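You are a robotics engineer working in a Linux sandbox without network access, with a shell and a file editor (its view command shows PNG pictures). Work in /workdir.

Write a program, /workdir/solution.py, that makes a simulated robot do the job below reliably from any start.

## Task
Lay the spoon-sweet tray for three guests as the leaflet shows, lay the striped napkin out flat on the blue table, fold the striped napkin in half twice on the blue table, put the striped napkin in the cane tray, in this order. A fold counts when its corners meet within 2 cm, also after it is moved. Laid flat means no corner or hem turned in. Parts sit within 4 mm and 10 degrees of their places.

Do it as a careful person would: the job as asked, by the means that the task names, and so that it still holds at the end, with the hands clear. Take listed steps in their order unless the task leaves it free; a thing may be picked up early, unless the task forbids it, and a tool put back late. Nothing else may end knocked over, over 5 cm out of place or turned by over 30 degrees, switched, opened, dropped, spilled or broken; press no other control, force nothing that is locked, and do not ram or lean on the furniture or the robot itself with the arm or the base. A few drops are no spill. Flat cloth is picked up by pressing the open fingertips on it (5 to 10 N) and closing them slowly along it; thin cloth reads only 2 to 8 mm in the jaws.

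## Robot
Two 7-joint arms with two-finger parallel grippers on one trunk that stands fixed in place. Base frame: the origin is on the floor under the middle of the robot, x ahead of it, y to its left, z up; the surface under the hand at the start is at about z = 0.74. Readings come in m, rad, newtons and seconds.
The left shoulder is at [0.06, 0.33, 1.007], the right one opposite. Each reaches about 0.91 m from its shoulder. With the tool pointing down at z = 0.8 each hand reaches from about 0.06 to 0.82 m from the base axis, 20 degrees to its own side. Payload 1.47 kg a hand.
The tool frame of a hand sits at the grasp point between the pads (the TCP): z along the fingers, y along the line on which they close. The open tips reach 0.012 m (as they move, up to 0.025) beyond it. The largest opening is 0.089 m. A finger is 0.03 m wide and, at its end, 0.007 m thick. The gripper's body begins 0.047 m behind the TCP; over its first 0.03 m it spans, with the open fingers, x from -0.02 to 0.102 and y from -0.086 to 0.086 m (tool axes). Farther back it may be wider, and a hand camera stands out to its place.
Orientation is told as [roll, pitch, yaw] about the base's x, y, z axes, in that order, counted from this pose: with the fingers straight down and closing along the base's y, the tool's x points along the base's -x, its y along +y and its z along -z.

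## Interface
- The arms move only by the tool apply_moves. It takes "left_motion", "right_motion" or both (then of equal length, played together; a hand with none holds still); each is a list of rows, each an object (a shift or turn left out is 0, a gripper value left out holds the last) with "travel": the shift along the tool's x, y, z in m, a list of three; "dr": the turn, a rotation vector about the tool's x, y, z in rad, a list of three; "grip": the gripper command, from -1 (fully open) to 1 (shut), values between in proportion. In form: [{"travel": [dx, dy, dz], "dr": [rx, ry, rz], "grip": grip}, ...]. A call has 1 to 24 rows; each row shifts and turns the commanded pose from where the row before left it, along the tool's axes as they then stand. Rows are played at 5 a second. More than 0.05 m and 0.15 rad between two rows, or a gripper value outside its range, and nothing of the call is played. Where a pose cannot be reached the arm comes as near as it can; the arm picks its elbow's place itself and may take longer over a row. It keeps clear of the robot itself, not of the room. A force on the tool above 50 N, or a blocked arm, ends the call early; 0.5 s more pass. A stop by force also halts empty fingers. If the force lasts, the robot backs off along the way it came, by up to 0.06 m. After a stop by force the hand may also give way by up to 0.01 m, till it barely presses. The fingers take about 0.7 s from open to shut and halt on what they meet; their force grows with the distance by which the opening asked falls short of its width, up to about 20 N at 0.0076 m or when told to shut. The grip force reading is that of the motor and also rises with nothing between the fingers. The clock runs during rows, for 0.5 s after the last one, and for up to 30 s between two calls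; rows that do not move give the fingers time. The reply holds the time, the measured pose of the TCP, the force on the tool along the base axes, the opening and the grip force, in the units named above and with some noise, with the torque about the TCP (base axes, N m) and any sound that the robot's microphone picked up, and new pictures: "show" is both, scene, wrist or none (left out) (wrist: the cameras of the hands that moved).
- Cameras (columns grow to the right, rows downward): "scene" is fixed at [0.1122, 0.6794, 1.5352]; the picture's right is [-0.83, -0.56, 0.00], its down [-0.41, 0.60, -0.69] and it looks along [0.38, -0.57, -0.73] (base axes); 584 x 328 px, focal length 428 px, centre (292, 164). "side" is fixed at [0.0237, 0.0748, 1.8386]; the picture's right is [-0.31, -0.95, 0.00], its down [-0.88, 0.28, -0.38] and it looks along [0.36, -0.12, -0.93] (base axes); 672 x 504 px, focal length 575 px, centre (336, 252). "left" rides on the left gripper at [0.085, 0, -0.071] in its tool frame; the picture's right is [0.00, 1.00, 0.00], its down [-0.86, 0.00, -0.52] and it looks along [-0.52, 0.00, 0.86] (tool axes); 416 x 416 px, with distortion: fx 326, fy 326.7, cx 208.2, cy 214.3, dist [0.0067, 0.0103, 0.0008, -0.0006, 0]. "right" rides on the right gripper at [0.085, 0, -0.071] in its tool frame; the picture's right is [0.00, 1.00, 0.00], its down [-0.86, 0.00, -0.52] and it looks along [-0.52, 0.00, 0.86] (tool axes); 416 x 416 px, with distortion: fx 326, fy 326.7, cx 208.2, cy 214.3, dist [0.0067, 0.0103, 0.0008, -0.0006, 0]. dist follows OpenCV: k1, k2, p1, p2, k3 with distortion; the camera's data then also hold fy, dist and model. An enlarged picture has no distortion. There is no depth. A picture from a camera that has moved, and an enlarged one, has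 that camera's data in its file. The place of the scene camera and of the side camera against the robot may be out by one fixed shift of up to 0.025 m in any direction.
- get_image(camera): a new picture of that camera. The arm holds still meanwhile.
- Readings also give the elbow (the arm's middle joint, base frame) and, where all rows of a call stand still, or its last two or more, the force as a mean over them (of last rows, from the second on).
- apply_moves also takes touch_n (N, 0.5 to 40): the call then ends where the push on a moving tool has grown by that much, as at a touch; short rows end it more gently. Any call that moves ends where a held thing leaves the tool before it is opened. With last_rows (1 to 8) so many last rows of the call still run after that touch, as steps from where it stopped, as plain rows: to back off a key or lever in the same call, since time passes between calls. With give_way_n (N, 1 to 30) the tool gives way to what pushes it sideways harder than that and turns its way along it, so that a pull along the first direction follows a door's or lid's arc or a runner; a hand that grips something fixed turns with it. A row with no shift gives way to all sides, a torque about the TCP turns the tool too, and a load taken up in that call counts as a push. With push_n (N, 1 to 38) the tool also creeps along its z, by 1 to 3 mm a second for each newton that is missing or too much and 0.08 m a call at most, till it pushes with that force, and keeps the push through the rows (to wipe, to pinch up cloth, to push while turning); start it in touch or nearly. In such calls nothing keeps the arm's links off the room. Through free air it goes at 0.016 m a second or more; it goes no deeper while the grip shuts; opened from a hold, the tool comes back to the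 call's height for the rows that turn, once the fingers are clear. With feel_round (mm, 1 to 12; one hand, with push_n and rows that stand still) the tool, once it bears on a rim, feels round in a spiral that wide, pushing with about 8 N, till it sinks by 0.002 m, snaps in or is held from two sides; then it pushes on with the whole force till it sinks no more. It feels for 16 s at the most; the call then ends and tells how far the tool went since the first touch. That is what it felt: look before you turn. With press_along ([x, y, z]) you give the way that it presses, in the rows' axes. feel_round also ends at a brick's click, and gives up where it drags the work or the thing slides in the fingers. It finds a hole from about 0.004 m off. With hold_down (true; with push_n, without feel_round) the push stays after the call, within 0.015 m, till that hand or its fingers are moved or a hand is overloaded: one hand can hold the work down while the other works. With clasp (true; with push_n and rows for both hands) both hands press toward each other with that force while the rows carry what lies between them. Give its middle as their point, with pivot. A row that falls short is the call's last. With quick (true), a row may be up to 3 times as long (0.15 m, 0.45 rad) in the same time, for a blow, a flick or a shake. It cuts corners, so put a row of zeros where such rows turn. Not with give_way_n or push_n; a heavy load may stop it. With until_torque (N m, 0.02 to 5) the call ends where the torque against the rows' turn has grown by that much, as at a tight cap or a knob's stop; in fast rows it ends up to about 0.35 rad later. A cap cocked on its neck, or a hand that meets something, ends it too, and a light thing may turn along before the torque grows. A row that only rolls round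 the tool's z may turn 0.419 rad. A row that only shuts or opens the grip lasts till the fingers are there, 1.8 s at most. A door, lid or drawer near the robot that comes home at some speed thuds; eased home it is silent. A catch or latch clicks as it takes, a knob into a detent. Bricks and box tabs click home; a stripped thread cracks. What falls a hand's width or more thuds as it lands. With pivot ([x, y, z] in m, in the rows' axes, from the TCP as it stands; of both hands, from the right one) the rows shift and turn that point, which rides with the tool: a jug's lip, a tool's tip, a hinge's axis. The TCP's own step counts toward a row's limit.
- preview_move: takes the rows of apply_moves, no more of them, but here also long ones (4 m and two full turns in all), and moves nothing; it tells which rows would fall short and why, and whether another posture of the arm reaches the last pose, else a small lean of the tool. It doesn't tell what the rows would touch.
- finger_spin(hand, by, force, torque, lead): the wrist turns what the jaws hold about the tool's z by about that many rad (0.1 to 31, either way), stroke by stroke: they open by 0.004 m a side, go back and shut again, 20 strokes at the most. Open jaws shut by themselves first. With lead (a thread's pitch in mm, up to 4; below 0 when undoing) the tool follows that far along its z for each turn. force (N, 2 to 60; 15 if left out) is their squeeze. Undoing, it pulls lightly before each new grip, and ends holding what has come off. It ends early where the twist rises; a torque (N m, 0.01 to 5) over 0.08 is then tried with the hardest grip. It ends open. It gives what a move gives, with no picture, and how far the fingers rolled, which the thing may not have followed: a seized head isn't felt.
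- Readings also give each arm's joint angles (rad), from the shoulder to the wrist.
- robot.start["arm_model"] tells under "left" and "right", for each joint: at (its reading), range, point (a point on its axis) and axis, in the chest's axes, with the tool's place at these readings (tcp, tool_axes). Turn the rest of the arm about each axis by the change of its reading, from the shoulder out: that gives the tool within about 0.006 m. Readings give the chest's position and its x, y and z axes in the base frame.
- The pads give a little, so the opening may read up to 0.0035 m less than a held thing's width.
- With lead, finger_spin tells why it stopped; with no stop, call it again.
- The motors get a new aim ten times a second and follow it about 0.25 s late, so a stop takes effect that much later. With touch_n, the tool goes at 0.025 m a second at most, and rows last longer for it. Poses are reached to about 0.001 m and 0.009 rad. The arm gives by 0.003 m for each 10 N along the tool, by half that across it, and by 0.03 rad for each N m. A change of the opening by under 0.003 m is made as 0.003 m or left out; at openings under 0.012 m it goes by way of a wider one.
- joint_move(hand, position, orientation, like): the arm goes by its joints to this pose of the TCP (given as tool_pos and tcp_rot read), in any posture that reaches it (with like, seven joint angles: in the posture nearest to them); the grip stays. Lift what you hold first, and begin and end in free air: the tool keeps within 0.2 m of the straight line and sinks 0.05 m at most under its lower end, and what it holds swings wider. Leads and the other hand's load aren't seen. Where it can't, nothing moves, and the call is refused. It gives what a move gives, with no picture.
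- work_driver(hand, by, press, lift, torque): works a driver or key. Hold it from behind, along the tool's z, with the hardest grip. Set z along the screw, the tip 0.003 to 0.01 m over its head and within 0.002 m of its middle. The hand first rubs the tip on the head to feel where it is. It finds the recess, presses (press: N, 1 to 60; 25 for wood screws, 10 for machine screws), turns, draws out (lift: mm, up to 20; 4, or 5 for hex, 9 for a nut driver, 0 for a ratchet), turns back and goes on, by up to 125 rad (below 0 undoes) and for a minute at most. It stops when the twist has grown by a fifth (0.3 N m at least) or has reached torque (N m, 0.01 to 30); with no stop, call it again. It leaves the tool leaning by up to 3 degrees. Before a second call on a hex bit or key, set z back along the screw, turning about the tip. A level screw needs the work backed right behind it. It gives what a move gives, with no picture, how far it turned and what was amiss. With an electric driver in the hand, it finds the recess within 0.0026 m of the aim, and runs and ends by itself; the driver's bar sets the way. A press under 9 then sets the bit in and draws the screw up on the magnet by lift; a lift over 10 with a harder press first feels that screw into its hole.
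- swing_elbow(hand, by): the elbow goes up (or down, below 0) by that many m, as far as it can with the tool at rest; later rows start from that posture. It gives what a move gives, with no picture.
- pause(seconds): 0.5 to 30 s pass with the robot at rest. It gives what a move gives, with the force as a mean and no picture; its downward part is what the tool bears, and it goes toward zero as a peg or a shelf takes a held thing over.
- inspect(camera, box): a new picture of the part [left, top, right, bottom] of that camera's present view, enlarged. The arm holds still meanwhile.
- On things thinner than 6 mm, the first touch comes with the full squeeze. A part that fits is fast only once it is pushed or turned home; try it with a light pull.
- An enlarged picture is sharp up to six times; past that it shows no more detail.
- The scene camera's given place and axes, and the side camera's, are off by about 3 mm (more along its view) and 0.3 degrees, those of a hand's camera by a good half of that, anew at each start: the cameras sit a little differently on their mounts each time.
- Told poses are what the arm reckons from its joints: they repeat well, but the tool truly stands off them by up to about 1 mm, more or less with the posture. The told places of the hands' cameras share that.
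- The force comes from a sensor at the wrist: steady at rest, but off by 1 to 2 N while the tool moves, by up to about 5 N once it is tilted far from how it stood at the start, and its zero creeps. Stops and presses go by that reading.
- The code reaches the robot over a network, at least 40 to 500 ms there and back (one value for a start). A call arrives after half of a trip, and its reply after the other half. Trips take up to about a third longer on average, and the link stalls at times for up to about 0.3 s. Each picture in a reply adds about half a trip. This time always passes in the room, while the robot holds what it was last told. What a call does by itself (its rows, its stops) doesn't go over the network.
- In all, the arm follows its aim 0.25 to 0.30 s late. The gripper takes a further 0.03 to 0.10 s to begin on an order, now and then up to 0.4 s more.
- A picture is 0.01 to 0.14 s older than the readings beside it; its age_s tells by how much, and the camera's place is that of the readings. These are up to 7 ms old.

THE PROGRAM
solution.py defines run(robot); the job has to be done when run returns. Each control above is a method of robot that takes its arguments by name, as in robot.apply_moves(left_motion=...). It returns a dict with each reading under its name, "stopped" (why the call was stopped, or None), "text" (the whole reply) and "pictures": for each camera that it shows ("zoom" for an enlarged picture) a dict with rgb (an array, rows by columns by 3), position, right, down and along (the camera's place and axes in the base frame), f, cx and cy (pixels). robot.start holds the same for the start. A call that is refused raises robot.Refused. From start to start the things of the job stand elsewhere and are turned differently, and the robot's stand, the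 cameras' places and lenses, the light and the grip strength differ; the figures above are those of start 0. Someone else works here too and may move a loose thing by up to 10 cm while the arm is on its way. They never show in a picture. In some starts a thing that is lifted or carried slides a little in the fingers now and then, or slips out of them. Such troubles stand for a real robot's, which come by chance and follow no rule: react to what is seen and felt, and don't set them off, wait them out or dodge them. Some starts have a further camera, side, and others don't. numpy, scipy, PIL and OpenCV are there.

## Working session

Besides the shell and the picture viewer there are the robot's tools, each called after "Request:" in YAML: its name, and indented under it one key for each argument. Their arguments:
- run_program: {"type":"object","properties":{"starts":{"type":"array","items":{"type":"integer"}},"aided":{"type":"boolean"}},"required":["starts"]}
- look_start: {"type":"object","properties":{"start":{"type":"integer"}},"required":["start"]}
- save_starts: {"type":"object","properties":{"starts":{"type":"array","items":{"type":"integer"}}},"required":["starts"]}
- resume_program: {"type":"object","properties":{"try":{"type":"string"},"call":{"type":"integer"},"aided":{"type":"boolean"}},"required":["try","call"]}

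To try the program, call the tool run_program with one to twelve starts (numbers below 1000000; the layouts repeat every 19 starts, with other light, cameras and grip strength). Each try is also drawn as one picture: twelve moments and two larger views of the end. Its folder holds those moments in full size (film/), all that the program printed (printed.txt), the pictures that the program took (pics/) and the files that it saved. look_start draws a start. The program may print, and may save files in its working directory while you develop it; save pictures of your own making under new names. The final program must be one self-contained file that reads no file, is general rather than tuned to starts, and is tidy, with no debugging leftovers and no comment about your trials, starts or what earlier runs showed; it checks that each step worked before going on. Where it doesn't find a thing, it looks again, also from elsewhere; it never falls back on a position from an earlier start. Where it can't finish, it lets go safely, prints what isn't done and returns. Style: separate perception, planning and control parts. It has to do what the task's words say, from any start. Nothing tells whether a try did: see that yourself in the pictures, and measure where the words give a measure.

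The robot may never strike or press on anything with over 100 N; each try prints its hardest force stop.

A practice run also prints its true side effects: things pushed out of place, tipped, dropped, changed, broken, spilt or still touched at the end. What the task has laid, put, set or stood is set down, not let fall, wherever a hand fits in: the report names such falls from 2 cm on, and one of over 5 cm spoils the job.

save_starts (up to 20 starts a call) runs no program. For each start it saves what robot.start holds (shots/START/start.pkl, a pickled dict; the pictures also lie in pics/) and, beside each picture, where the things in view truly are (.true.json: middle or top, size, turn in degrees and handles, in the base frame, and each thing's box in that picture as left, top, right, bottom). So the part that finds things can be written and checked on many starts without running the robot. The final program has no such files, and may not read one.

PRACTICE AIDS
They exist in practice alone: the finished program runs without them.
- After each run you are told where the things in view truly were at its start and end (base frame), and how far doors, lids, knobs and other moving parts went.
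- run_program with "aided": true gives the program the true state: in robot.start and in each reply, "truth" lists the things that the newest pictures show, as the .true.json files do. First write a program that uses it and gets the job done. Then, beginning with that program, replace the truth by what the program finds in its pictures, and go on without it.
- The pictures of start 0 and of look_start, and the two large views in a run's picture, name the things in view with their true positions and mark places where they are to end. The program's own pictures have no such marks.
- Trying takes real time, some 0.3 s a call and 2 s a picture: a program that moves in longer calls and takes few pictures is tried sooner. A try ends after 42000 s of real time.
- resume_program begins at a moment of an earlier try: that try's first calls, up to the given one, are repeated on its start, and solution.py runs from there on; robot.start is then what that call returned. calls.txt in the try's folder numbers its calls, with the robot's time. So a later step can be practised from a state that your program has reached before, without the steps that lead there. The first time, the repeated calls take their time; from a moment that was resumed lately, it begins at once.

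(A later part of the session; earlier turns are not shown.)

```bash
cd /workdir/dev; cat p3b_napkin.py; cat xl.py; cat xr.py; cat xj.py
```

```text
FINGERTIP = patch(np.linspace(-0.014, 0.014, 15), np.linspace(0.0005, 0.0065, 4))
STOW_OPENING = 0.06
PRESS_OPENING = 0.07
WIPE_OPENINGS = np.linspace(0.01, 0.066, 12)
TIP_LENGTH = 0.025


@dataclass
class Style:
    """A way to pinch: a light push well inside the edge takes the top layer alone, a firm one takes all.
    `cover` is the share of each fingertip that lies on the cloth; `turn` turns the jaws from across a hem to along it."""
    opening: float
    push: float
    cover: float = 1.0
    inset: float = 0.0
    turn: float = 0.0


PLAIN = Style(0.038, 6, 0.55)
OTHER_STYLES = [Style(0.038, 3, inset=0.004), Style(0.038, 4, 0.5, turn=np.pi / 2), PLAIN,
                Style(0.044, 3, inset=0.025), Style(0.05, 7, inset=0.012)]
FOLD_STYLES = [Style(0.037, 7, inset=0.008), Style(0.044, 8, inset=0.008)]
NIP_OPENING = 0.044


def plan_site(table, solids):
    """Where the napkin can lie flat with room round it and in reach of both hands."""
    ground, grid = Grid((0.05, -0.75), (0.95, 0.55), 0.002), Grid((0.3, -0.5), (0.7, 0.3), 0.004)
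    free = 0.01 - table.gap(ground.xy)
    for solid in solids:
        free = np.minimum(free, solid.gap(ground.xy) - 0.2 * np.clip(solid.lift + solid.kind.height - 0.04, 0, 0.12))
    steps, best = np.linspace(-0.5, 0.5, 14) * NAPKIN_SIDE, None
    for yaw in np.arange(-0.4, 0.7, 0.05):
        site = Thing(NAPKIN, np.zeros(2), yaw)
        room = ground.read(free, grid.xy[:, :, None] + site.outward(patch(steps, steps))).min(-1)
        reach = np.ones(grid.shape)
        for hand, end in itertools.product(HANDS, (-1, 1)):
            out = np.linalg.norm(grid.xy + site.outward((end * 0.13, SIDE[hand] * 0.12)) - SHOULDER[hand][:2], axis=-1)
            reach = np.minimum(reach, np.minimum(0.70 - out, out - 0.24))
        merit = np.minimum(room, 0.03) + 0.05 * room + 0.2 * np.minimum(reach, 0.1) + np.minimum(reach, 0.02) - 0.02 * abs(yaw)
        cell = np.unravel_index(merit.argmax(), grid.shape)
        if best is None or merit[cell] > best[0]:
            best = merit[cell], Thing(NAPKIN, grid.xy[cell], yaw)
    return best[1]


def overview_pose(hand, spot, distance, turn=0.0):
    """A pose that looks straight down on a spot, or at a slant where that is out of reach."""
    yaw = bearing(spot - SHOULDER[hand][:2]) + np.pi + turn
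    poses = [viewing_pose(lifted(spot, 0), distance, yaw, slant, 0.1) for slant in (0.1, 0.0, 0.2, -0.1, 0.3, -0.2, -0.35)]
    return max(poses, key=lambda pose: min(reach_margin(hand, pose), 0.02))


def plan_pivot(site, solids):
    """The spot near the site where the napkin has room to turn round."""
    spots = site.xy + patch(*[np.arange(-0.08, 0.081, 0.004)] * 2)
    room = np.min([solid.gap(spots) for solid in solids], 0) - NAPKIN_SIDE / np.sqrt(2)
    return spots[(np.minimum(room, 0.012) - 0.1 * np.linalg.norm(spots - site.xy, axis=1)).argmax()]


def plan_shift(basket, site, pivot, table, solids):
    """The shortest way to slide the cane tray well clear of where the napkin is to lie and to turn."""
    shifts = [length * heading(angle) for length in np.arange(0, 0.3, 0.01) for angle in np.arange(-2.4, 0.0, 0.15)]

    def room(shift):
        halfway, end = (Thing(BASKET, basket.xy + part * shift, basket.yaw) for part in (0.5, 1.0))
        edge = np.vstack([halfway.corners(), end.corners()])
        return min(site.gap(end.corners()).min() - 0.08, end.gap(pivot) - NAPKIN_SIDE / np.sqrt(2) - 0.02,
                   2 * (0.03 - table.gap(edge).max()), 0.66 - dist(end.xy, SHOULDER["right"][:2]),
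                   *(solid.gap(edge).min() - 0.01 for solid in solids), 0.0)

    return max(shifts, key=room)


def rim_grasp(basket, shift, solids):
    """The pose with the jaws astride a wall of the cane tray that is best in reach before and after a shift."""
    def merit(pose):
        ends = [pose, pose.moved(shift)]
        return (min(*(reach_margin("right", end) for end in ends), 0.04) - 0.03 * abs(unit(pose.xy - basket.xy) @ turn2(np.pi / 2) @ unit(shift))
                + min(clearance(ends, hand_points(0.03), solids).min(), 0.02))

    return max((Pose(lifted(basket.xy + 0.092 * heading(wall), 0.037), wall + turn)
                for wall in basket.yaw + np.arange(4) * np.pi / 2 for turn in (-np.pi / 2, np.pi / 2)), key=merit)


def fingertips_at(hand, xy, height, yaw, lean):
    """The pose with the shut fingertips at a point, leaning along the arm as far as its reach asks for."""
    out, best = unit(xy - SHOULDER[hand][:2]), None
    for extra in sorted(np.linspace(-0.7, 0.7, 15), key=abs) if height > 0.03 else (0.0,):
        pose = Pose([0, 0, 0], yaw, lean + extra * out)
        pose = pose.at(lifted(xy, height) - TIP_LENGTH * pose.R[:, 2])
        margin = reach_margin(hand, pose)
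        if best is None or margin > best[0]:
            best = margin, pose
        if margin > 0.012:
            break
    return best[1]


@dataclass
class Line:
    """The level line between the hands' fingertips. Its yaw is the way ahead, with the left hand on the left;
    `tilt` leans the fingers that way, and `splay` toward each other. A line without span is one hand's place."""
    middle: np.ndarray
    yaw: float
    span: float
    height: float = 0.0
    tilt: float = 0.0
    splay: float = 0.0

    @staticmethod
    def between(left, right):
        return Line((left + right) / 2, bearing(left - right) - np.pi / 2, dist(left, right))

    def end(self, hand):
        return self.middle + SIDE[hand] * self.span / 2 * heading(self.yaw + np.pi / 2)

    def moved(self, ahead, height, tilt=0.0):
        return replace(self, middle=self.middle + ahead * heading(self.yaw), height=height, tilt=tilt)

    def lean(self, hand):
        return turn2(self.yaw) @ (self.tilt, -SIDE[hand] * self.splay)

    def pose(self, hand, turn):
        return fingertips_at(hand, self.end(hand), self.height, self.yaw + turn, self.lean(hand))


def hoist(first, last):
    """Lines that lead from the table up to where the cloth hangs, rising before they go across."""
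    return [replace(first, middle=first.middle + (last.middle - first.middle) * t ** 1.5, yaw=first.yaw + (last.yaw - first.yaw) * t ** 1.5,
                    height=first.height + (last.height - first.height) * np.sin(t * np.pi / 2))
            for t in np.linspace(0, 1, 7)[1:]]


def touching_down(last, way, length, run, dip=0.008):
    """The two lines between which hanging cloth first touches the table, while it is already on its way."""
    lower = last.moved(-way * (length - dip + run - 0.007), length - dip)
    return [lower.moved(-way * 2.3 * (dip + 0.014), length + 0.014), lower]


def drape(last, way, length, run, dip=0.008):
    """Lines along which cloth of a length, hanging from the hands, is drawn onto the table in the way ahead (1)
    or back (-1), and is drawn on by `run` to straighten it."""
    return touching_down(last, way, length, run, dip) + [
        last.moved(-way * 0.035, 0.035, last.tilt), last.moved(0, last.height + 0.012, last.tilt), last]


@dataclass
class Pinch:
    """Where open jaws press on the cloth, and how the hand moves while they shut."""
    xy: np.ndarray
    closing: np.ndarray
    style: Style
    shift: np.ndarray = (0.0, 0.0)
    lean: np.ndarray = (0.0, 0.0)

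    def pose(self, hand):
        return fingertips_at(hand, self.xy, 0.0, bearing(self.closing) + np.pi / 2, np.array(self.lean))


def pinch_near(cloth, xy, closing, style):
    """The spot nearest to a point at which both open fingertips lie on the cloth."""
    spots = xy + patch(*[np.arange(-0.07, 0.07, 0.0015)] * 2)
    axes = np.array([turn2(np.pi / 2) @ closing, closing])
    tips = [spots[:, None] + side * (FINGERTIP + (0, style.opening / 2)) @ axes for side in (-1, 1)]
    covered = np.min([(cloth.grid.read(cloth.inside, tip) > style.inset).mean(1) for tip in tips], 0)
    return spots[(np.linalg.norm(spots - xy, axis=1) + np.maximum(style.cover - covered, 0)).argmin()]


@dataclass
class Carry:
    """Cloth is pinched, taken up along some lines and laid down along others; `turns` are the tools' yaws on a line."""
    pinches: dict
    turns: dict
    up: list
    down: list
    margin: float

    def start_pose(self, hand):
        return self.pinches[hand].pose(hand)

    def poses(self, lines):
        return {hand: [line.pose(hand, turn) for line in lines] for hand, turn in self.turns.items()}


def plan_carry(pinches, first, up, down, solids):
    """Turns each tool the way round that leaves the most room to its joints, to the things about and to the other arm."""
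    options, best = {hand: [] for hand in pinches}, None
    for (hand, pinch), sign in itertools.product(pinches.items(), (1, -1)):
        pinch = replace(pinch, closing=sign * pinch.closing)
        turn = bearing(pinch.closing) + np.pi / 2 - first.yaw
        poses = [pinch.pose(hand)] + [line.pose(hand, turn) for line in up + down]
        twists = np.array([arm_posture(hand, pose)[2] for pose in poses])
        swept = poses[:1] + [a.mix(b, t) for a, b in zip(poses, poses[1:]) for t in np.arange(1, 0, -0.03 / max(dist(a.p, b.p), 0.03))]
        margin = min(*(reach_margin(hand, pose) for pose in poses), 2 - np.abs(np.diff(twists)).max(initial=0),
                     clearance(swept, hand_points(pinch.style.opening), solids).min() + 0.005)
        options[hand].append((pinch, turn, poses, margin, np.abs(twists - np.pi).max()))
    for choice in itertools.product(*options.values()):
        chosen, turns, tracks, margins, twists = zip(*choice)
        apart = [arms_apart(dict(zip(pinches, poses))) - 0.004 for poses in zip(*tracks) if len(poses) == 2]
        margin = min([*margins, *apart])
        merit = min(margin, 0.015) - 0.001 * sum(twists)
        if best is None or merit > best[0]:
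            best = merit, Carry(dict(zip(pinches, chosen)), dict(zip(pinches, turns)), up, down, margin)
    return best[1]


def plan_tug(cloth, tip, style, hanging, site, solids):
    """One hand draws a tip of the napkin across its site: low over the table, or with a length of it hanging."""
    across = turn2(np.pi / 2) @ tip.outward
    pinch, carries = Pinch(pinch_near(cloth, tip.xy, across, replace(style, cover=style.cover ** 2)), across, style), []
    first = Line(pinch.xy, bearing(tip.outward), 0.0)
    for swing, radius in itertools.product((1.1, 1.4, 0.7, 1.8, 0.0, -0.7, -1.4, -1.8, 2.4, -2.4), (0.14, 0.1)):
        last = Line(site.xy + radius * heading(first.yaw + swing), first.yaw + (1 if hanging else 0.6) * swing, 0.0, 0.006)
        down = drape(last, 1, hanging, 0.0) if hanging else [replace(last, height=0.025), last]
        up = hoist(first, down[0]) if hanging else [replace(first, height=0.025)]
        carries.append(plan_carry({"right": pinch}, first, up, down, solids))
        if carries[-1].margin > 0.008:
            break
    return max(carries, key=lambda carry: carry.margin)


def hem_pinches(cloth, hem, style):
    """Pinches that plough up the ends of a hem, the line that the hands then hold,
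    the way ahead (1) or back (-1) that leads out of the napkin, and how much of it will hang."""
    way, pinches = -np.sign((cloth.centre - hem.middle) @ heading(hem.yaw)), {}
    for hand in HANDS:
        inward = -way * heading(hem.yaw + way * SIDE[hand] * style.turn)
        pinches[hand] = Pinch(pinch_near(cloth, hem.end(hand), inward, style), inward, style, inward * style.opening / 2)
    first = Line.between(*(pinches[hand].xy + pinches[hand].shift for hand in HANDS))
    return pinches, first, way, NAPKIN_SIDE - style.opening * np.cos(style.turn) - style.inset - 0.005


def plan_spreading(cloth, left, right, style, site, solids):
    """Both hands take two tips, let the napkin hang from them, and draw it onto its site."""
    (pinches, first, way, hanging), carries = hem_pinches(cloth, Line.between(left.xy, right.xy), style), []
    for run, aside in ((0.04, 0.0), (0.02, 0.0), (0.0, 0.0), (0.0, 0.025)):
        last = Line(site.outward((way * (hanging - NAPKIN_SIDE / 2), aside)), first.yaw + wrap(site.yaw - first.yaw), first.span, 0.004)
        down = drape(last, way, hanging, run)
        widest = [replace(line, span=NAPKIN_SIDE + 0.006) for line in down]
        carries.append(plan_carry(pinches, first, hoist(first, down[0]), widest, solids))
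        if carries[-1].margin > 0.008:
            break
    return max(carries, key=lambda carry: carry.margin)


@dataclass
class Stroke:
    """The poses through which one hand goes while its fingertips press on the napkin."""
    hand: str
    poses: list
    margin: float


def plan_wipe(flaw, solids):
    """As the jaws open, one finger keeps pressing on its spot and the other skims outward over a flaw."""
    anchor, wipes = lifted(flaw.xy - max(0.073, 2 * flaw.depth + 0.025) * flaw.outward, 0.001), []
    for hand, side in itertools.product(HANDS[::-1], (1, -1)):
        poses = []
        for opening in WIPE_OPENINGS:
            lean = flaw.outward * np.arcsin(OPT['gap'] / (opening + 0.007))
            pose = Pose([0, 0, 0], bearing(side * flaw.outward) - np.pi / 2, lean)
            poses.append(pose.at(anchor - pose.R @ (0.0, -side * (opening / 2 + 0.007), tip_length(opening))))
        margin = min(*(room_alone(hand, pose.moved(up=up)) for pose in poses[::len(poses) - 1] for up in (0.0, 0.05)),
                     *(clearance([pose], hand_points(opening), solids)[0] for pose, opening in zip(poses, WIPE_OPENINGS)))
        wipes.append(Stroke(hand, poses, margin))
    return max(wipes, key=lambda wipe: min(wipe.margin, 0.01))


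def plan_turning(middle, turn, site, pivot, solids):
    """Open jaws press on the napkin's middle, turn it where there is room, and slide it onto its site."""
    stops, strokes = [(middle, 0.0), *((pivot, turn * t) for t in np.linspace(0, 1, 8)), (site.xy, turn)], []
    for hand, yaw in itertools.product(HANDS[::-1], np.arange(8) * np.pi / 4):
        poses = [Pose(lifted(xy, tip_length(PRESS_OPENING)), yaw + turned) for xy, turned in stops]
        twists = np.array([arm_posture(hand, pose)[2] for pose in poses])
        strokes.append(Stroke(hand, poses, min(*(room_alone(hand, pose) for pose in poses), 2 - np.abs(np.diff(twists)).max(),
                                               clearance(poses, hand_points(PRESS_OPENING), solids).min())))
    return max(strokes, key=lambda stroke: min(stroke.margin, 0.02))


def edge_merit(cloth, a, b):
    """How likely two tips are the ends of one of the napkin's hems."""
    length, ahead = dist(a.xy, b.xy), turn2(np.pi / 2) @ unit(b.xy - a.xy)
    across = (cloth.outline - a.xy) @ ahead
    beyond = min(across.max(), -across.min())
    if length < 0.12:
        return -np.inf
    return (sum(tip.likeness + 0.5 * min(tip.turn, 1.4) for tip in (a, b)) - 25 * beyond
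            - (20 if cloth.share > 0.8 else 6) * max(NAPKIN_SIDE - 0.005 - length, 0) - 30 * max(length - NAPKIN_SIDE - 0.012, 0))


def choose_spreading(cloth, shunned, style, site, solids):
    """The carry by the likeliest hem that both hands reach, rather one that ends at none of the shunned spots,
< truncated lines 296-303 >
...n pairs[0]))
    turn = wrap(site.yaw - best.yaw - np.pi * ((cloth.centre - best.middle) @ heading(best.yaw) < 0)) if cloth.share > 0.7 else 0.0
    for left, right in pairs:
        if abs(wrap(Line.between(left.xy, right.xy).yaw - site.yaw)) < 2.1:
            carry = plan_spreading(cloth, left, right, style, site, solids)
            note('EDGE', left, right, merit((left, right)), carry.margin, 'best', merit(pairs[0]))
            if carry.margin > -0.002:
                return carry, turn * (merit(pairs[0]) > merit((left, right)) + 0.25)
    return None, turn


def plan_flip(cloth, flaw, site, solids):
    """Both hands let the napkin hang by a hem far from a flaw, lay its lower part down on its face,
    and the rest back over that."""
    corners, carries = cloth.corners(), []
    hems = [Line.between(corners[k], corners[k - step]) for k in range(4) for step in (1, 3)]
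    for hem, shift in itertools.product(hems, patch((0.0, -0.04, 0.04), (0.02, -0.01))):
        if dist(hem.middle, flaw.xy) > 0.22 and abs(wrap(hem.yaw - site.yaw)) < 2.2:
            pinches, first, way, hanging = hem_pinches(cloth, replace(hem, span=hem.span - 0.008), PLAIN)
            middle, upper = Line(site.outward(shift), first.yaw + wrap(site.yaw - first.yaw), first.span), hanging - 0.17
            turning = middle.moved(-way * 0.115, upper + 0.004)
            down = touching_down(turning.moved(-way * upper, 0), -way, hanging, 0.04) + [
                turning, middle.moved(-way * 0.03, 0.03), middle.moved(0, 0.018), middle.moved(0, 0.008)]
            carries.append(plan_carry(pinches, first, hoist(first, down[0]), down, solids))
            if carries[-1].margin > 0.006:
                break
    return max(carries, key=lambda carry: carry.margin, default=None)


def fold_pinches(line, style):
    return {hand: Pinch(line.end(hand), heading(line.yaw), style, lean=line.lean(hand)) for hand in HANDS}


def held_line(line, style):
    """The stretch of a middle line that the fingertips hold; over a short one the hands lean apart."""
    return replace(line, span=line.span - 2 * style.inset, splay=0.06 * (line.span < 0.75 * NAPKIN_SIDE))


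def middle_lines(cloth):
    """The lines that the napkin can be folded along, each both ways round, with the length of the halves."""
    corners = cloth.frame()
    middles = (corners + np.roll(corners, -1, 0)) / 2
    lines = [(Line.between(middles[k], middles[k - 2]), dist(middles[k - 1], middles[k - 3]) / 2) for k in range(4)]
    return [(line, length) for line, length in lines if line.span < 2.4 * length]


def pinch_margin(line, style, solids):
    return plan_carry(fold_pinches(line, style), line, [replace(line, height=0.12)], [], solids).margin


def plan_fold(cloth, folds, wavy_hem, site, table, solids):
    """Both hands pinch up the ends of a middle line, let the halves hang together, and draw them onto the table:
    on the left of the site, where both hands reach, and turned so that they can take the next middle line.
    A hem that pinches have left wavy is rather laid on top, since it would curl up inside the fold."""
    style, options, best = FOLD_STYLES[folds], [], None
    for line, length in middle_lines(cloth):
        first = held_line(line, style)
        if abs(wrap(first.yaw - site.yaw)) < 2.2 and pinch_margin(first, style, solids) > -0.005:
            options += [(first, length, *choice) for choice in itertools.product(
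                np.linspace(-1.75, 1.75, 15), (-1, 1), patch((0.0, 0.04, -0.04), (0.06, 0.1, 0.02)), (1.0, 0.7))]

    def cost(first, length, swing, way, shift, part):
        return abs(swing) + 8 * (1 - part) + 10 * dist(shift, (0, 0.06)) + 2 * way * wavy_hem @ heading(first.yaw)

    for first, length, swing, way, shift, part in sorted(options, key=lambda option: cost(*option)):
        half = Thing(Kind("napkin", (length / 2, first.span / 2 + style.inset), 0.0, 0.0), site.outward(shift), first.yaw + swing)
        ground = np.vstack([half.corners(), half.corners() - way * (OPT['run'] + OPT['dip']) * np.append(heading(half.yaw), 0)])
        margin = min(-table.gap(half.corners()).max() - 0.005, *(solid.gap(ground).min() - 0.01 for solid in solids))
        if best and margin < min(best.margin, 0.01):
            continue
        if folds == 0:
            lines = [held_line(Line(half.xy, half.yaw + turn, length), FOLD_STYLES[1]) for turn in (-np.pi / 2, np.pi / 2)]
            margin = min(margin, max(pinch_margin(line, FOLD_STYLES[1], solids) for line in lines) - 0.003)
        if best and margin < min(best.margin, 0.01):
            continue
        hanging = length - style.opening / 2
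        last = Line(half.outward((way * (hanging - length / 2), 0)), half.yaw, first.span - 0.003, 0.008, -way * 0.5 * part, first.splay)
        down, raised = drape(last, way, hanging, OPT["run"], OPT["dip"]), replace(first, height=hanging + 0.026)
        up = [raised] + hoist(raised, replace(down[0], height=raised.height))[1::2]
        carry = plan_carry(fold_pinches(first, style), first, up, down[1:], solids)
        carry.margin = min(carry.margin, margin)
        if best is None or carry.margin > best.margin:
            best = carry
        if best.margin > 0.008:
            break
    return best


def plan_nips(carry, bound, loose, solids):
    """The pose in which one hand props up its end of a middle line, and the other hand's poses along that line
    from as near by as leaning apart allows."""
    start, end = carry.pinches[bound], carry.pinches[loose]
    way, spans, plans = unit(end.xy - start.xy), np.linspace(OPT['near'], dist(start.xy, end.xy), OPT['nips']), []
    leans = 0.12 + (spans[-1] - spans) / 0.145
    for share in (0.75, 0.5, 0.25):
        prop = replace(start, lean=share * leans[0] * way).pose(bound).moved(up=OPT['prop'])
        backs = np.maximum(leans - share * leans[0], 0.06)
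        nips = [replace(end, xy=start.xy + span * way, lean=-back * way).pose(loose).moved(up=0.003 + 0.015 * back)
                for span, back in zip(spans, backs)]
        margin = min(reach_margin(bound, prop), reach_margin(loose, nips[0]), arms_apart({bound: prop, loose: nips[0]}),
                     clearance([prop, *nips], hand_points(NIP_OPENING), solids).min())
        plans.append((min(margin, 0.008), prop, nips))
    note('NIPPLAN', [plan[0] for plan in plans])
    return max(plans, key=lambda plan: plan[0])[1:]


def plan_stowing(cloth, spine, basket, solids):
    """One hand ploughs up the middle of the last fold's spine, which lies in a known way from the napkin's middle,
    and draws the napkin into the cane tray."""
    box = cloth.box()
    yaw = spine + wrap(box.yaw - spine, np.pi / 2)
    ahead, hanging, carries = heading(yaw), NAPKIN_SIDE / 2 + 0.003 - STOW_OPENING, []
    hem = (cloth.outline - box.xy) @ np.array([ahead, heading(yaw + np.pi / 2)]).T
    edge = box.xy + hem[np.abs(hem[:, 1]) < 0.015, 0].max() * ahead
    pinch = Pinch(edge + (0.003 - STOW_OPENING / 2) * ahead, -ahead, Style(STOW_OPENING, 8), -ahead * STOW_OPENING / 2)
    first = Line(pinch.xy + pinch.shift, yaw, 0.0)
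    for turn in sorted(wrap(basket.yaw - yaw, np.pi / 2) + np.arange(-2, 3) * np.pi / 2, key=abs):
        last = Line(basket.xy + (hanging - NAPKIN_SIDE / 4 + 0.008) * heading(yaw + turn), yaw + turn, 0.0, 0.01)
        down = drape(last, 1, hanging + 0.005, 0.02)
        up = [replace(first, height=0.05), replace(first, height=0.14), replace(down[0], height=0.14)]
        carries.append(plan_carry({"right": pinch}, first, up, down, solids))
    return max(carries, key=lambda carry: min(carry.margin, 0.01))


def plan_fetching(stripes, basket, site, solids):
    """One hand lifts the napkin out of the cane tray by any part, and draws it onto its site."""
    xy = basket.outward(np.clip(basket.inward(stripes.xy), -0.04, 0.04))
    first = Line(xy, bearing(site.xy - xy), 0.0)
    down = drape(Line(site.xy + 0.08 * heading(first.yaw), first.yaw, 0.0, 0.006), 1, 0.18, 0.0)
    pinch = Pinch(xy, heading(basket.yaw), Style(0.05, 10))
    return plan_carry({"right": pinch}, first, [replace(first, height=0.25)], down, [solid for solid in solids if solid is not basket])

def plan_peek(corner, solids):
    best = None
    for swing, hand in itertools.product((0.0, 0.35, -0.35, 0.7, -0.7), HANDS[::-1]):
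        yaw = bearing(-corner.outward) + swing
        pose = viewing_pose(lifted(corner.xy, 0), 0.24, yaw, 1.32, -0.35)
        sight = corner.xy - np.outer(np.linspace(0.02, 0.23, 12), heading(yaw))
        margin = min(room_alone(hand, pose), room_alone(hand, pose.moved(up=0.1)), clearance([pose], hand_points(MAX_OPENING), solids)[0] - 0.005,
                     *(np.maximum(s.gap(sight) - 0.02, np.linspace(0.02, 0.23, 12) * 0.25 - 0.008 - s.lift - s.kind.height).min() for s in solids))
        if best is None or min(margin, 0.005) > min(best.margin, 0.005): best = Stroke(hand, [pose], margin)
    return best
def peek(self, cloth):
    for corner in cloth.open_corners(self.spines):
        st = plan_peek(corner, self.scene.solids()); note('PEEK', st.hand, st.margin, corner.xy, corner.outward)
        if st.margin < 0: continue
        self.bench.take_turn(st.hand); self.bench.travel(st.hand, st.poses[0].moved(up=0.06), MAX_OPENING); self.arms.go(st.hand, st.poses[0], speed=0.1)
        v = self.bench.look(st.hand); u, w = v.project(lifted(corner.xy, 0.005))
        self.arms.robot.inspect(camera=st.hand, box=[int(u - 60), int(w - 30), int(u + 60), int(w + 30)]); note('SNAP peek', self.arms.robot.n, len(self.spines), corner.xy, corner.outward)
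        self.rise([st.hand])
def restore(robot, name):
    import os, pickle
    B = Bench(robot); B.arms.rest(); f = '/workdir/dev/state_%s.pk' % name
    if os.path.exists(f):
        st = pickle.load(open(f, 'rb')); B.scene.napkin = st.pop('napkin')
        for k, v in st.items():
            kind = {'table': None, 'tray': TRAY, 'block': BLOCK, 'basket': BASKET, 'leaflet': LEAFLET}[k]
            setattr(B.scene, k, Thing(kind or Kind('table', v[2], 0, 0), v[0], v[1]))
    else:
        B.survey(); pickle.dump(dict({k: (t.xy, t.yaw, t.kind.half) for k in ('table', 'tray', 'block', 'basket', 'leaflet') for t in [getattr(B.scene, k)]}, napkin=B.scene.napkin), open(f, 'wb'))
    return B
def corners(robot): return np.array([t for t in robot.truth if t['name'] == 'striped napkin'][0]['own_corners'])
def _truth(self, tag):
    r = self.arms.robot; A = self.arms
    tips = np.array([A.pose(h).p + TIP_LENGTH * A.pose(h).R[:, 2] for h in HANDS])
    r.get_image(camera='right')
    t = [t for t in r.truth or [] if t['name'] == 'striped napkin']
    note('STAGE', tag, r.n, str(dict(tips=np.round(tips, 4).tolist(), C=t[0]['own_corners'] if t else None, w=[A.opening(h) for h in HANDS])))
def _fold(self, cloth, folds):
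    carry = plan_fold(cloth, folds, self.wavy_hem, self.site, self.scene.table, self.scene.solids())
    if not carry or carry.margin < -0.008:
        note('NOFOLD', carry and carry.margin); self.spread(cloth); raise Setback("it lies out of reach")
    note('FOLD', carry.up[0], carry.down[-1], carry.margin, 'WAVY', round(float(np.sign(carry.down[-1].tilt) * self.wavy_hem @ heading(carry.up[0].yaw)), 2))
    self.spines = self.spines[:folds]
    (self.crease if folds else self.pinch_up)(cloth, carry)
    _truth(self, 'C')
    self.trace(carry, carry.up, 0.12)
    _truth(self, 'H')
    self.trace(carry, carry.down, 0.12)
    _truth(self, 'std')
    self.release(carry)
NapkinFolder.fold = _fold
def run(robot):
    V = ticket(); robot.tag = 'cloth'
    B = restore(robot, '221'); F = NapkinFolder(B); S = B.scene; A = B.arms
    F.site = plan_site(S.table, [s for s in S.solids() if s is not S.basket]); note('TRAY DONE')
    cloth = F.view(); F.spines = [bearing(cloth.centre - corners(robot)[:, :2].mean(0))]
    carry = plan_fold(cloth, 1, F.wavy_hem, F.site, S.table, S.solids()); style = FOLD_STYLES[1]
    loose, bound = sorted(HANDS, key=lambda hand: carry.pinches[hand].xy @ heading(F.spines[0]))
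    start, end = carry.pinches[bound], carry.pinches[loose]; way = unit(end.xy - start.xy)
    note('FOLD', carry.up[0], carry.down[-1], carry.margin)
    B.travel(loose, viewing_pose(lifted(end.xy, 0.01), 0.22, bearing(-way), 1.1, -0.3), MAX_OPENING)
    F.come_over(None, {bound: carry.start_pose(bound)}, style.opening); F.work_jaws({bound: np.zeros(2)}, 0.0, 8, 9)
    note('PINCH', 'l r', carry.margin, style)
    def shot(tag):
        tips = np.array([[*start.xy, .74], [*end.xy, .74]])[::1 if bound == 'left' else -1]
        v = B.look(loose); u, w = v.project(lifted(end.xy, 0.03)); note('STAGE', tag, robot.n, str(dict(tips=tips.tolist(), C=corners(robot).tolist())))
        robot.inspect(camera=loose, box=[int(u - 110), int(w - 110), int(u + 110), min(int(w + 110), 415)]); note('SNAP', tag, robot.n)
    shot('P')
    for up, lean in ((0.02, 0.06), (0.02, 0.4), (0.035, 0.4), (0.05, 0.4), (0.065, 0.4), (0.085, 0.4)):
        A.go(bound, replace(start, lean=lean * way).pose(bound).moved(up=up), speed=0.05); shot('T%d_%d' % (up * 1000, lean * 100))

import random
LIMIT = 75 * 60
def _truth(self, tag):
    r = self.arms.robot; A = self.arms
    tips = np.array([A.pose(h).p + TIP_LENGTH * A.pose(h).R[:, 2] for h in HANDS])
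    r.get_image(camera='right')
    t = [t for t in r.truth or [] if t['name'] == 'striped napkin']
    note('STAGE', tag, r.n, str(dict(tips=np.round(tips, 4).tolist(), C=t[0]['own_corners'] if t else None, w=[A.opening(h) for h in HANDS])))
def _fold(self, cloth, folds):
    carry = plan_fold(cloth, folds, self.wavy_hem, self.site, self.scene.table, self.scene.solids())
    if not carry or carry.margin < -0.008:
        note('NOFOLD', carry and carry.margin); self.spread(cloth); raise Setback("it lies out of reach")
    note('FOLD', carry.up[0], carry.down[-1], carry.margin, 'WAVY', round(float(np.sign(carry.down[-1].tilt) * self.wavy_hem @ heading(carry.up[0].yaw)), 2))
    (self.crease if folds else self.pinch_up)(cloth, carry)
    _truth(self, 'C')
    self.trace(carry, carry.up, 0.12)
    _truth(self, 'H')
    self.trace(carry, carry.down, 0.12)
    _truth(self, 'std')
    self.release(carry)
_spread = NapkinFolder.spread
def _sp(self, cloth):
    OPT['extra'] = random.choice((0.0, 0.008, 0.016)); note('OPT', 'extra=%g' % OPT['extra']); _spread(self, cloth)
NapkinFolder.spread = _sp
NapkinFolder.fold = _fold
_view = NapkinFolder.view
def _timed_view(self):
    if _time.time() - _T0 > LIMIT: raise Trouble('time')
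    return _view(self)
NapkinFolder.view = _timed_view
def run(robot):
    random.seed(ticket()); OPT.update(rounds=90, again=True)
    B = Bench(robot); B.survey()
    try: TrayLayer(B).lay()
    except Trouble as t: note('TROUBLE', t)
    note('TRAY DONE', robot.n); robot.tag = 'cloth'
    try: NapkinFolder(B).tidy_away()
    except Trouble as t: note('TROUBLE', t)
    for hand in HANDS: B.park(hand)
```

```bash
cd /workdir/dev; cat p4_control.py; cat p2b_napkin.py; cat p9_run.py; cat debug.py; cat build.py
```

```text
# ======================================================================================
# Control
# ======================================================================================

ROW_TIME = 0.2
ROWS_PER_CALL = 24
ROW_TURN = 0.14
STILL = {"travel": [0.0, 0.0, 0.0]}


def grip_command(opening):
    return float(np.clip(1 - 2 * opening / MAX_OPENING, -1, 1))


def row_between(a, b):
    return {"travel": (a.R.T @ (b.p - a.p)).tolist(), "dr": Rotation.from_matrix(a.R.T @ b.R).as_rotvec().tolist()}


class Arms:
    """Moves the hands along straight stretches and keeps the newest readings."""

    def __init__(self, robot):
        self.robot = robot
        self.readings = robot.start

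    def pose(self, hand):
        p = np.array(self.readings[hand + "_tool_pos"])
        R = Rotation.from_euler("xyz", self.readings[hand + "_tcp_rot"]).as_matrix() @ TOOL_DOWN
        last_joint = self.readings[hand + "_joint angles"][6] * (1 if hand == "left" else -1)
        return Pose.from_axes(p, R, bearing(p - 0.2 * R[:, 2] - SHOULDER[hand]) + np.pi + last_joint)

    def opening(self, hand):
        return self.readings[hand + "_width"]

    def squeeze(self, hand):
        return self.readings[hand + "_grip_force"]

    def force(self, hand):
        return np.array(self.readings[hand + "_ft_force"])

    def play(self, rows, **options):
        """Plays rows and tells how the call ended: done, touch, lost, short or blocked."""
        self.readings = self.robot.apply_moves(**{hand + "_motion": r for hand, r in rows.items()}, **options)
        stopped = self.readings["stopped"]
        if stopped:
            return "touch" if "as was asked" in stopped else "lost" if "held" in stopped else "blocked"
        return "short" if "out of reach" in self.readings["text"] else "done"

    def rows(self, ways, speed, opening=None):
        """Rows of equal number that take each hand through its poses."""
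        tracks = {hand: [self.pose(hand)] for hand in ways}
        for goals in zip(*ways.values()):
            goals = {hand: wound(hand, goal) for hand, goal in zip(ways, goals)}
            steps = 1
            for hand, b in goals.items():
                a = tracks[hand][-1]
                steps = max(steps, dist(a.p, b.p) / (speed * ROW_TIME),
                            (abs(b.yaw - a.yaw) + dist(a.lean, b.lean)) / ROW_TURN)
            steps = int(np.ceil(steps))
            for hand, b in goals.items():
                a = tracks[hand][-1]
                tracks[hand] += [a.mix(b, (i + 1) / steps) for i in range(steps)]
        grip = {} if opening is None else {"grip": grip_command(opening)}
        return {hand: [dict(row_between(a, b), **grip) for a, b in zip(track, track[1:])] for hand, track in tracks.items()}

    def follow(self, ways, speed=0.22, opening=None, **options):
        rows = self.rows(ways, speed, opening)
        count = len(next(iter(rows.values())))
        for first in range(0, count, ROWS_PER_CALL):
            outcome = self.play({hand: r[first:first + ROWS_PER_CALL] for hand, r in rows.items()}, **options)
            if outcome != "done":
                return outcome
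        return "done"

    def go(self, hand, *poses, **options):
        return self.follow({hand: poses}, **options)

    def settle(self, hand, pose, point=(0.0, 0.0, 0.0), tolerance=0.0004):
        """Takes out what the joints' friction leaves of a move, judged at a point that rides with the tool."""
        for _ in range(4):
            now = self.pose(hand)
            off = pose.p + pose.R @ point - now.p - now.R @ point
            if np.linalg.norm(off * [1, 1, 0.3]) < tolerance:
                break
            self.go(hand, now.at(now.p + off))

    def set_opening(self, hands, opening, rows=2, **options):
        """Opens or shuts the jaws evenly over a number of rows."""
        ramps = {hand: np.linspace(grip_command(self.opening(hand)), grip_command(opening), rows + 1)[1:]
                 for hand in hands}
        return self.play({hand: [{"grip": float(g)} for g in ramp] for hand, ramp in ramps.items()}, **options)

    def rest(self, seconds=0.5):
        self.readings = self.robot.pause(seconds=seconds)

    def raise_elbow(self, hand):
        """Swings the elbow back over the line from shoulder to hand if it has drifted aside."""
        pose = self.pose(hand)
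        ahead = unit((pose.p - 0.247 * pose.R[:, 2] - SHOULDER[hand])[:2])
        elbow = np.array(self.readings[hand + "_elbow"]) - SHOULDER[hand]
        if abs(ahead[0] * elbow[1] - ahead[1] * elbow[0]) > 0.06:
            try:
                self.readings = self.robot.swing_elbow(hand=hand, by=0.15)
            except self.robot.Refused:
                pass

    def unwind(self, hand):
        """Where the shoulder has wound up, brings it back with the hand staying where it is, high in free air."""
        joints, pose = list(self.readings[hand + "_joint angles"]), self.pose(hand)
        if abs(joints[2]) > 0.6:
            joints[:3] = -SIDE[hand] * bearing(arm_links(hand, pose)[0]), 0.0, 0.0
            joints[4] = 0.0
            try:
                self.readings = self.robot.joint_move(hand=hand, position=self.readings[hand + "_tool_pos"],
                                                      orientation=self.readings[hand + "_tcp_rot"], like=joints)
            except self.robot.Refused:
                pass
            note('UNWIND', hand, self.readings[hand + "_joint angles"])

    def picture(self, hand):
        return self.robot.get_image(camera=hand)["pictures"][hand]


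class Setback(Exception):
    """An attempt that failed in a way that another one may mend."""


def persist(complaint, step, *arguments, attempts=6):
    """Repeats a step after each setback, and gives up with the complaint in the end."""
    for _ in range(attempts):
        try:
            return step(*arguments)
        except Setback as setback:
            note('SETBACK', setback)
            reason = setback
    raise Trouble(f"{complaint}: {reason}")


class Bench:
    """The arms, their cameras and the scene: looking, and getting about."""

    def __init__(self, robot):
        self.arms, self.scene = Arms(robot), Scene()
        self.mounts = {hand: np.zeros(6) for hand in HANDS}
        self.tints = {hand: TABLE_TINT for hand in HANDS}
        self.calibrated = set()

    def look(self, hand):
        arms = self.arms
        view = View(arms.picture(hand), hand, arms.pose(hand), arms.opening(hand), self.mounts[hand], self.tints[hand])
        self.tints[hand] = view.tint
        return view

    def travel(self, hand, goal, opening=None, load=np.zeros((0, 3)), solids=None):
        """Takes a hand, with the points of its load, over whatever stands in between."""
        start = self.arms.pose(hand)
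        body = np.vstack([hand_points(self.arms.opening(hand) if opening is None else opening), load])
        route = plan_route(hand, start, goal, body, self.scene.solids() if solids is None else solids)
        if opening is not None and route[0].height > start.height + 0.005:
            self.arms.go(hand, route[0])
        outcome = self.arms.go(hand, *route, opening=opening)
        if outcome == "short":
            self.arms.raise_elbow(hand)
            outcome = self.arms.go(hand, *route[-2:])
        return outcome

    def park(self, hand):
        if dist(self.arms.pose(hand).p, PARKED[hand].p) > 0.02:
            self.travel(hand, PARKED[hand])
        self.arms.unwind(hand)

    def take_turn(self, hand):
        """Clears the table for one hand."""
        self.park(HANDS[hand == "left"])

    def survey(self):
        """Looks the whole table over with both hands, from other places again while something is missing."""
        arms = self.arms
        arms.follow({hand: [arms.pose(hand).at_height(0.36)] for hand in HANDS})
        arms.follow({hand: [survey_pose(hand, SURVEY_SPOTS[hand][0], 0.1)] for hand in HANDS}, opening=MAX_OPENING)
        for shift, slant in ((0.0, 0.1), (0.06, -0.1)):
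            views = []
            for hand in HANDS:
                arms.raise_elbow(hand)
                for spot in SURVEY_SPOTS[hand]:
                    arms.go(hand, survey_pose(hand, np.add(spot, shift), slant))
                    views.append(self.look(hand))
                arms.go(hand, PARKED[hand])
            if self.scene.survey(views):
                break
        note('survey', [(t.kind.name, t.xy, round(t.yaw, 2), round(getattr(t, 'match', 0), 2)) for t in self.scene.standing()])
        return views

    def calibrate(self, hand, tray):
        """Finds how a hand's camera truly sits, from views of a tray with the tool turned on the spot."""
        if hand in self.calibrated:
            return
        views = []
        for pose in calibration_poses(hand, tray, self.scene.solids()):
            self.travel(hand, pose, MAX_OPENING)
            view, before = self.look(hand), tray.xy
            if self.scene.refresh(view, tray):
                views = (views if dist(before, tray.xy) < 0.009 else []) + [view.without(self.scene.upright())]
        if len(views) >= 3:
            found = fit(views, tray, (0.008, 0.004, 0.002, 0.002), mount=self.mounts[hand])
            tray.xy, tray.yaw = found.xy, found.yaw
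            self.calibrated.add(hand)
            note('mount', hand, self.mounts[hand] * 1000, found.score)


NAPKIN_SIDE = 0.27
NAPKIN = Kind("napkin", (NAPKIN_SIDE / 2, NAPKIN_SIDE / 2), 0.0, 0.002, period=np.pi / 2)
SHORTEST_SIDES = np.array([(0.264, 0.264), (0.122, 0.255), (0.12, 0.12)])
LONGEST_SIDES = np.array([(0.29, 0.29), (0.15, 0.292), (0.152, 0.158)])
DEEPEST_FLAWS = (0.0068, 0.016, 0.016)
STRIPE_FROM_HEM = {True: 0.0445, False: 0.032}
REDNESS = np.array([1.0, -1.0, 0.0])


def is_cloth(colour):
    return colour @ WARMTH > 0.3


@dataclass
class Tip:
    """A place where the napkin's outline juts out: the way it points, the angle that the outline turns by,
    and how much it looks like one of the napkin's own corners."""
    xy: np.ndarray
    outward: np.ndarray
    turn: float
    likeness: float


@dataclass
class Flaw:
    """A place on the napkin's proper outline, and how far inside of it the cloth ends."""
    xy: np.ndarray
    outward: np.ndarray
    depth: float


class Cloth:
    """The napkin as views from above show it: the patch of warm colour on the table that has the most red in it."""

    def __init__(self, views, grid, scene):
        self.grid = grid
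        in_picture = colour_field(views, grid, 0.001, lambda colour: 1) > 0
        views = [view.without(scene.solids()) for view in views]
        warm = colour_field(views, grid, 0.001, is_cloth) * (scene.table.gap(grid.xy) < -0.002)
        self.red = colour_field(views, grid, 0.001, lambda colour: np.clip((colour @ REDNESS - 0.5) / 0.4, 0, 1))
        labels, count = ndimage.label(ndimage.binary_opening(warm > 0.5, iterations=2))
        reds = ndimage.sum_labels(self.red, labels, np.arange(1, count + 2))
        self.mask = ndimage.binary_fill_holes(labels == reds.argmax() + 1)
        self.share = self.mask.sum() * (grid.cell / NAPKIN_SIDE) ** 2
        self.found = self.share > 0.08
        self.whole = self.found and in_picture[ndimage.binary_dilation(self.mask, iterations=3)].all()
        self.inside = (ndimage.distance_transform_edt(self.mask) - ndimage.distance_transform_edt(~self.mask)) * grid.cell
        if self.found:
            self.centre = grid.xy[self.mask].mean(0)
            self.outline = grid.xy[self.mask & ~ndimage.binary_erosion(self.mask)]

    def box(self):
        return box_round(self.outline)

    def corners(self):
        """The outline's four outermost points, counterclockwise."""
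        ways = heading(self.box().yaw + (np.arange(4) + 0.5) * np.pi / 2)
        return self.outline[(self.outline @ ways).argmax(0)]

    def tips(self):
        """The places that stay outermost over a wide range of directions, counterclockwise."""
        ways = heading(np.arange(120) * np.pi / 60)
        outermost, tips = self.outline[(self.outline @ ways).argmax(0)], []
        close = np.linalg.norm(outermost[:, None] - outermost, axis=-1) < 0.008
        while close.sum(1).max() >= 8:
            group = close[close.sum(1).argmax()].copy()
            outward = unit(ways[:, group].sum(1))
            xy = self.outline[(self.outline @ outward).argmax()]
            tips.append(Tip(xy, outward, group.sum() * np.pi / 60, self.corner_likeness(xy)))
            close[group] = close[:, group] = False
        return sorted(tips, key=lambda tip: bearing(tip.outward))

    def corner_likeness(self, xy):
        """How well two hems at a right angle, with the first stripe at its proper distance, fit at a point."""
        spots = xy + patch((-0.002, 0, 0.002), (-0.002, 0, 0.002))
        angles, short, best = np.arange(0, 2 * np.pi, 0.06), np.linspace(0.003, 0.024, 6), 0.0
        cloth, red = self.mask.astype(np.float32), self.red
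        for red_hem, mirror in itertools.product((True, False), (1, -1)):
            stripe = STRIPE_FROM_HEM[red_hem]
            long = np.linspace(0.003, stripe + 0.005, 10)
            tests = [(1 - cloth, patch(short - 0.004, (-0.003, -0.007))), (1 - cloth, patch((-0.003, -0.007), long - 0.004)),
                     (cloth, patch(short, 0.002)), (cloth, patch(0.002, long)),
                     (cloth - red, patch(short[:4], np.linspace(0.008, stripe - 0.01, 4))),
                     (red, patch(short[:4], (stripe - 0.003, stripe + 0.003))),
                     (0.3 + 0.7 * red if red_hem else 1 - red, patch(short, 0.0015))]
            axes = np.stack([heading(angles).T, mirror * heading(angles + np.pi / 2).T], 1)
            shares = [self.grid.read(layer, spots[:, None, None] + points @ axes).mean(-1) for layer, points in tests]
            best = max(best, np.prod(shares, 0).max())
        return best

    def frame(self):
        """The points where straight lines along the four sides meet."""
        corners, lines = self.corners(), []
        for a, b in zip(corners, np.roll(corners, -1, 0)):
            along, across = ((self.outline - a) @ turn2(bearing(b - a))).T
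            on_side = (np.abs(along - dist(a, b) / 2) < 0.43 * dist(a, b) + 0.002) & (np.abs(across) < 0.05)
            along, across = np.append(along[on_side], (0, 1e-3 + dist(a, b))), np.append(across[on_side], (0, 0))
            slope, offset = 0.0, np.median(across)
            for _ in range(6):
                slope, offset = np.polyfit(along, across, 1, w=1 / np.hypot(1, (across - slope * along - offset) / 0.002))
            normal = turn2(bearing(b - a)) @ (-slope, 1)
            lines.append((*normal, normal @ a + offset))
        pairs = [np.array([lines[k - 1], lines[k]]) for k in range(4)]
        return np.array([np.linalg.lstsq(pair[:, :2], pair[:, 2], rcond=None)[0] for pair in pairs])

    def flaw(self):
        """The place where the napkin falls shortest of its frame."""
        frame = self.frame()
        spots = np.vstack(np.linspace(frame, np.roll(frame, 1, 0), 40))
        worst = spots[self.grid.read(self.inside, spots).argmin()]
        ranges = np.linalg.norm(self.outline - worst, axis=1)
        near = self.outline[ranges < 1.15 * ranges.min() + 1e-4].mean(0)
        return Flaw(worst, unit(unit(worst - near) + unit(worst - self.centre)), -self.grid.read(self.inside, worst))

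    def open_corners(self, spines):
        """The corners of the frame that lie on none of the spines, which face in the given ways."""
        frame = self.frame()
        return [Flaw(xy, unit(unit(xy - frame[k - 1]) + unit(xy - frame[k - 3])), 0.0) for k, xy in enumerate(frame)
                if all((xy - self.centre) @ heading(spine) < 0 for spine in spines)]

    def has_size(self, folds, slack=0.0):
        """Whether the sides are as long as those of the napkin folded so many times."""
        framed, outer = (np.sort(np.linalg.norm(four - np.roll(four, 1, 0), axis=1)) for four in (self.frame(), self.corners()))
        return ((framed > SHORTEST_SIDES[folds].repeat(2) - slack).all()
                and (np.maximum(framed, outer) < LONGEST_SIDES[folds].repeat(2) + slack).all())

    def lies_folded(self, folds, slack=0.0):
        """Whether the outline is that of the napkin folded so many times, with no corner or hem turned in."""
        return self.has_size(folds, slack) and self.flaw().depth < DEEPEST_FLAWS[folds] + slack

    def same_as(self, other):
        return other is not None and np.abs(other.grid.read(other.inside, self.outline)).mean() < 0.004

    def agrees_with(self, view, scene):
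        """Whether a closer view still shows the napkin's edge where it was."""
        colour, seen = view.without(scene.solids()).sample(lifted(self.grid.xy, 0.001))
        band = seen & (np.abs(np.abs(self.inside) - 0.012) < 0.005) & (scene.table.gap(self.grid.xy) < -0.005)
        return band.sum() < 300 or (is_cloth(colour) == self.mask)[band].mean() > (0.85 if self.share > 0.9 else 0.72)


def stripes_in(view, scene):
    """The smallest rectangle round the napkin's stripes near the cane tray, or None if none lie in that tray."""
    grid = Grid.around(scene.basket.xy, 0.16, 0.001)
    view = view.without([solid for solid in scene.solids() if solid is not scene.basket])
    red = grid.xy[ndimage.binary_opening(colour_field([view], grid, 0.01, lambda colour: colour @ REDNESS > 1.0) > 0.5, iterations=2)]
    if (scene.basket.gap(red) < -0.01).sum() > 200:
        return box_round(red)


def lies_stowed(stripes, basket):
    return (stripes is not None and basket.gap(stripes.corners()).max() < 0.0
            and 0.045 < min(stripes.kind.half) and abs(max(stripes.kind.half) - NAPKIN_SIDE / 4) < 0.011)


def run(robot):
    bench = Bench(robot)
    try:
        bench.survey()
        TrayLayer(bench).lay()
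        NapkinFolder(bench).tidy_away()
    except Trouble as trouble:
        print("Not done:", trouble)
    for hand in HANDS:
        bench.park(hand)

# ---- debug wrapper (not in the final program)
import pickle as _pk, time as _time, builtins as _bi, traceback as _tb
_log = open('log.txt', 'w'); _T0 = _time.time()
def note(*a):
    if a and a[0] == 'HANG':
        if OPT.get('watch'):
            r = a[1]; A = Arms(r); A.readings = r.last; m = (A.pose('left').p + A.pose('right').p) / 2 - [0, 0, 0.14]; p = _SPY[0].start0
            d = m - p['position']; u = p['cx'] + p['f'] * (d @ p['right']) / (d @ p['along']); v = p['cy'] + p['f'] * (d @ p['down']) / (d @ p['along'])
            try: r.inspect(camera='scene', box=[int(max(u - 85, 0)), int(max(v - 85, 0)), int(min(u + 85, 584)), int(min(v + 85, 328))]); note('SNAP hang', r.n)
            except Exception as e: note(e)
        return
    if a and a[0] == 'CLOTH':
        c = a[1]; t = [t for t in _SPY[0].truth or [] if t['name'] == 'striped napkin']; C = np.array(t[0]['own_corners']) if t else None
        return note('SNAP view', a[2], 'share %.2f' % c.share, 'box', np.round(2000 * np.sort(c.box().kind.half)).astype(int), 'd', round(1000 * c.flaw().depth),
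                    *(['T', t[0]['lies_open'], [round(dist(C[i], C[j]) * 1000) for i, j in ((0, 1), (1, 2), (2, 3), (3, 0), (0, 2), (1, 3))], 'z', np.round((C[:, 2] - .74) * 1000).astype(int)] if t else []))
    with np.printoptions(precision=4, suppress=True, linewidth=200):
        _bi.print(*[round(x, 4) if isinstance(x, float) else x for x in a], file=_log); _log.flush()
Pose.__repr__ = lambda s: 'P(%.4f %.4f h%.4f y%.2f l%.2f,%.2f)' % (s.p[0], s.p[1], s.p[2]-TABLE_Z, s.yaw, *s.lean)
class Spy:
    def __init__(s, robot):
        s._r = robot; s.start = robot.start; s.Refused = robot.Refused; s.n = 0; s.last = robot.start; s.truth = robot.start.get('truth'); s.tag = ''; s.start0 = robot.start.get('pictures', {}).get('scene')
    def __getattr__(s, name):
        f = getattr(s._r, name)
        def call(**kw):
            rep = f(**kw); s.n += 1
            import sys
            fr = sys._getframe(1); chain = []
            while fr and len(chain) < 9: chain.append(fr.f_code.co_name); fr = fr.f_back
            chain = [c for c in chain if c not in ('play', 'follow', 'go', 'picture', 'run', '_run', '<module>', '_run_code', '_run_module_as_main','<listcomp>','<genexpr>')][:3]
            if 'time_s' in rep:
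                s.last = rep; A = Arms(s); A.readings = rep
                hs = [h for h in HANDS if h + '_motion' in kw or kw.get('hand') == h] or (list(HANDS) if name == 'pause' else [])
                ex = [l[:30]+'..'+l[-80:] if 'reach' in l else l[:75] for l in rep['text'].split('\n') if not l.startswith(('time_s','left_','right_','chest','left joints','right joints','stops so'))]
                ex = ['touch' if 'force on the tool changed' in e else e for e in ex]
                note('  #%d t%.0f/%.0f %s' % (s.n, rep['time_s'], _time.time()-_T0, '<'.join(chain)), *['%s %r F%s w%.4f g%.0f' % (h[0].upper(), A.pose(h), str(rep[h+'_ft_force']).replace(' ',''), rep[h+'_width'], rep[h+'_grip_force']) for h in hs], *ex)
            for k, p in rep.get('pictures', {}).items():
                s.truth = rep.get('truth')
                _pk.dump(dict(p, truth=rep.get('truth'), camera=kw.get('camera'), box=kw.get('box'), readings={a: b for a, b in s.last.items() if a.startswith(('left_', 'right_', 'time'))}, chain=chain), open('c%03d.pkl' % s.n, 'wb'))
                nap = [t for t in rep.get('truth') or [] if t['name'] == 'striped napkin']
                note('  #%d pic %s %s' % (s.n, kw.get('camera'), '<'.join(chain)), *([str(nap[0]['own_corners']).replace(' ',''), nap[0]['lies_open']] if nap and s.tag == 'cloth' else []))
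            return rep
        return call
_refresh = Scene.refresh
def _spy_refresh(self, view, thing, held=(), **kw):
    masked = view.without([o for o in (*self.upright(), *held) if o is not thing]); before = (thing.xy, thing.yaw)
    r = _refresh(self, view, thing, held, **kw)
    n = _SPY[0].n; _pk.dump(dict(n=n, kind=thing.kind.name, before=before, after=(thing.xy, thing.yaw), lift=thing.lift, clear=np.packbits(masked.clear), eye=view.eye, axes=view.axes, ok=r), open('f%03d_%s.pk' % (n, thing.kind.name[-4:]), 'wb'))
    return r
Scene.refresh = _spy_refresh
_align = Scene.align_tray
def _spy_align(self, view, landmark, held):
    masked = view.without([*self.upright(), held]); b = self.tray.xy; r = _align(self, view, landmark, held); n = _SPY[0].n
    _pk.dump(dict(n=n, kind=landmark.kind.name, radius=landmark.kind.radius, before=(landmark.xy, landmark.yaw), after=(landmark.xy + self.tray.xy - b, landmark.yaw), lift=0, clear=np.packbits(masked.clear), eye=view.eye, axes=view.axes, ok=r), open('f%03d_align.pk' % n, 'wb'))
    return r
Scene.align_tray = _spy_align
_SPY = []
_run = run
def run(robot):
    try:
        _SPY.append(Spy(robot)); return _run(_SPY[0])
    except Exception:
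        note(_tb.format_exc()); raise

Tip.__repr__ = lambda s: 'Tip(%.3f %.3f t%.1f l%.2f)' % (*s.xy, s.turn, s.likeness)
Line.__repr__ = lambda s: 'Line(%.3f %.3f y%.2f s%.3f h%.3f)' % (*s.middle, s.yaw, s.span, s.height)
def ticket():
    import os
    for i in range(100):
        try: os.close(os.open('/workdir/dev/tickets/%d' % i, os.O_CREAT | os.O_EXCL)); return i
        except FileExistsError: pass
def save(name, *things):
    _pk.dump(things, open(name, 'wb'))
import sys,glob,re
args=sys.argv[1:]
src=''.join(open(f).read() for f in sorted(glob.glob('/workdir/dev/p[0-9]*.py'),key=lambda f:f.replace('_','0')))
if 'final' in args:
    src=re.sub(r'(?m)^\s*note\(.*\)\n','',src)
else:
    for a in args: src+='\n'+open(a).read()
    src+=open('/workdir/dev/debug.py').read()
open('/workdir/solution.py','w').write(src)
compile(src,'solution.py','exec')
```

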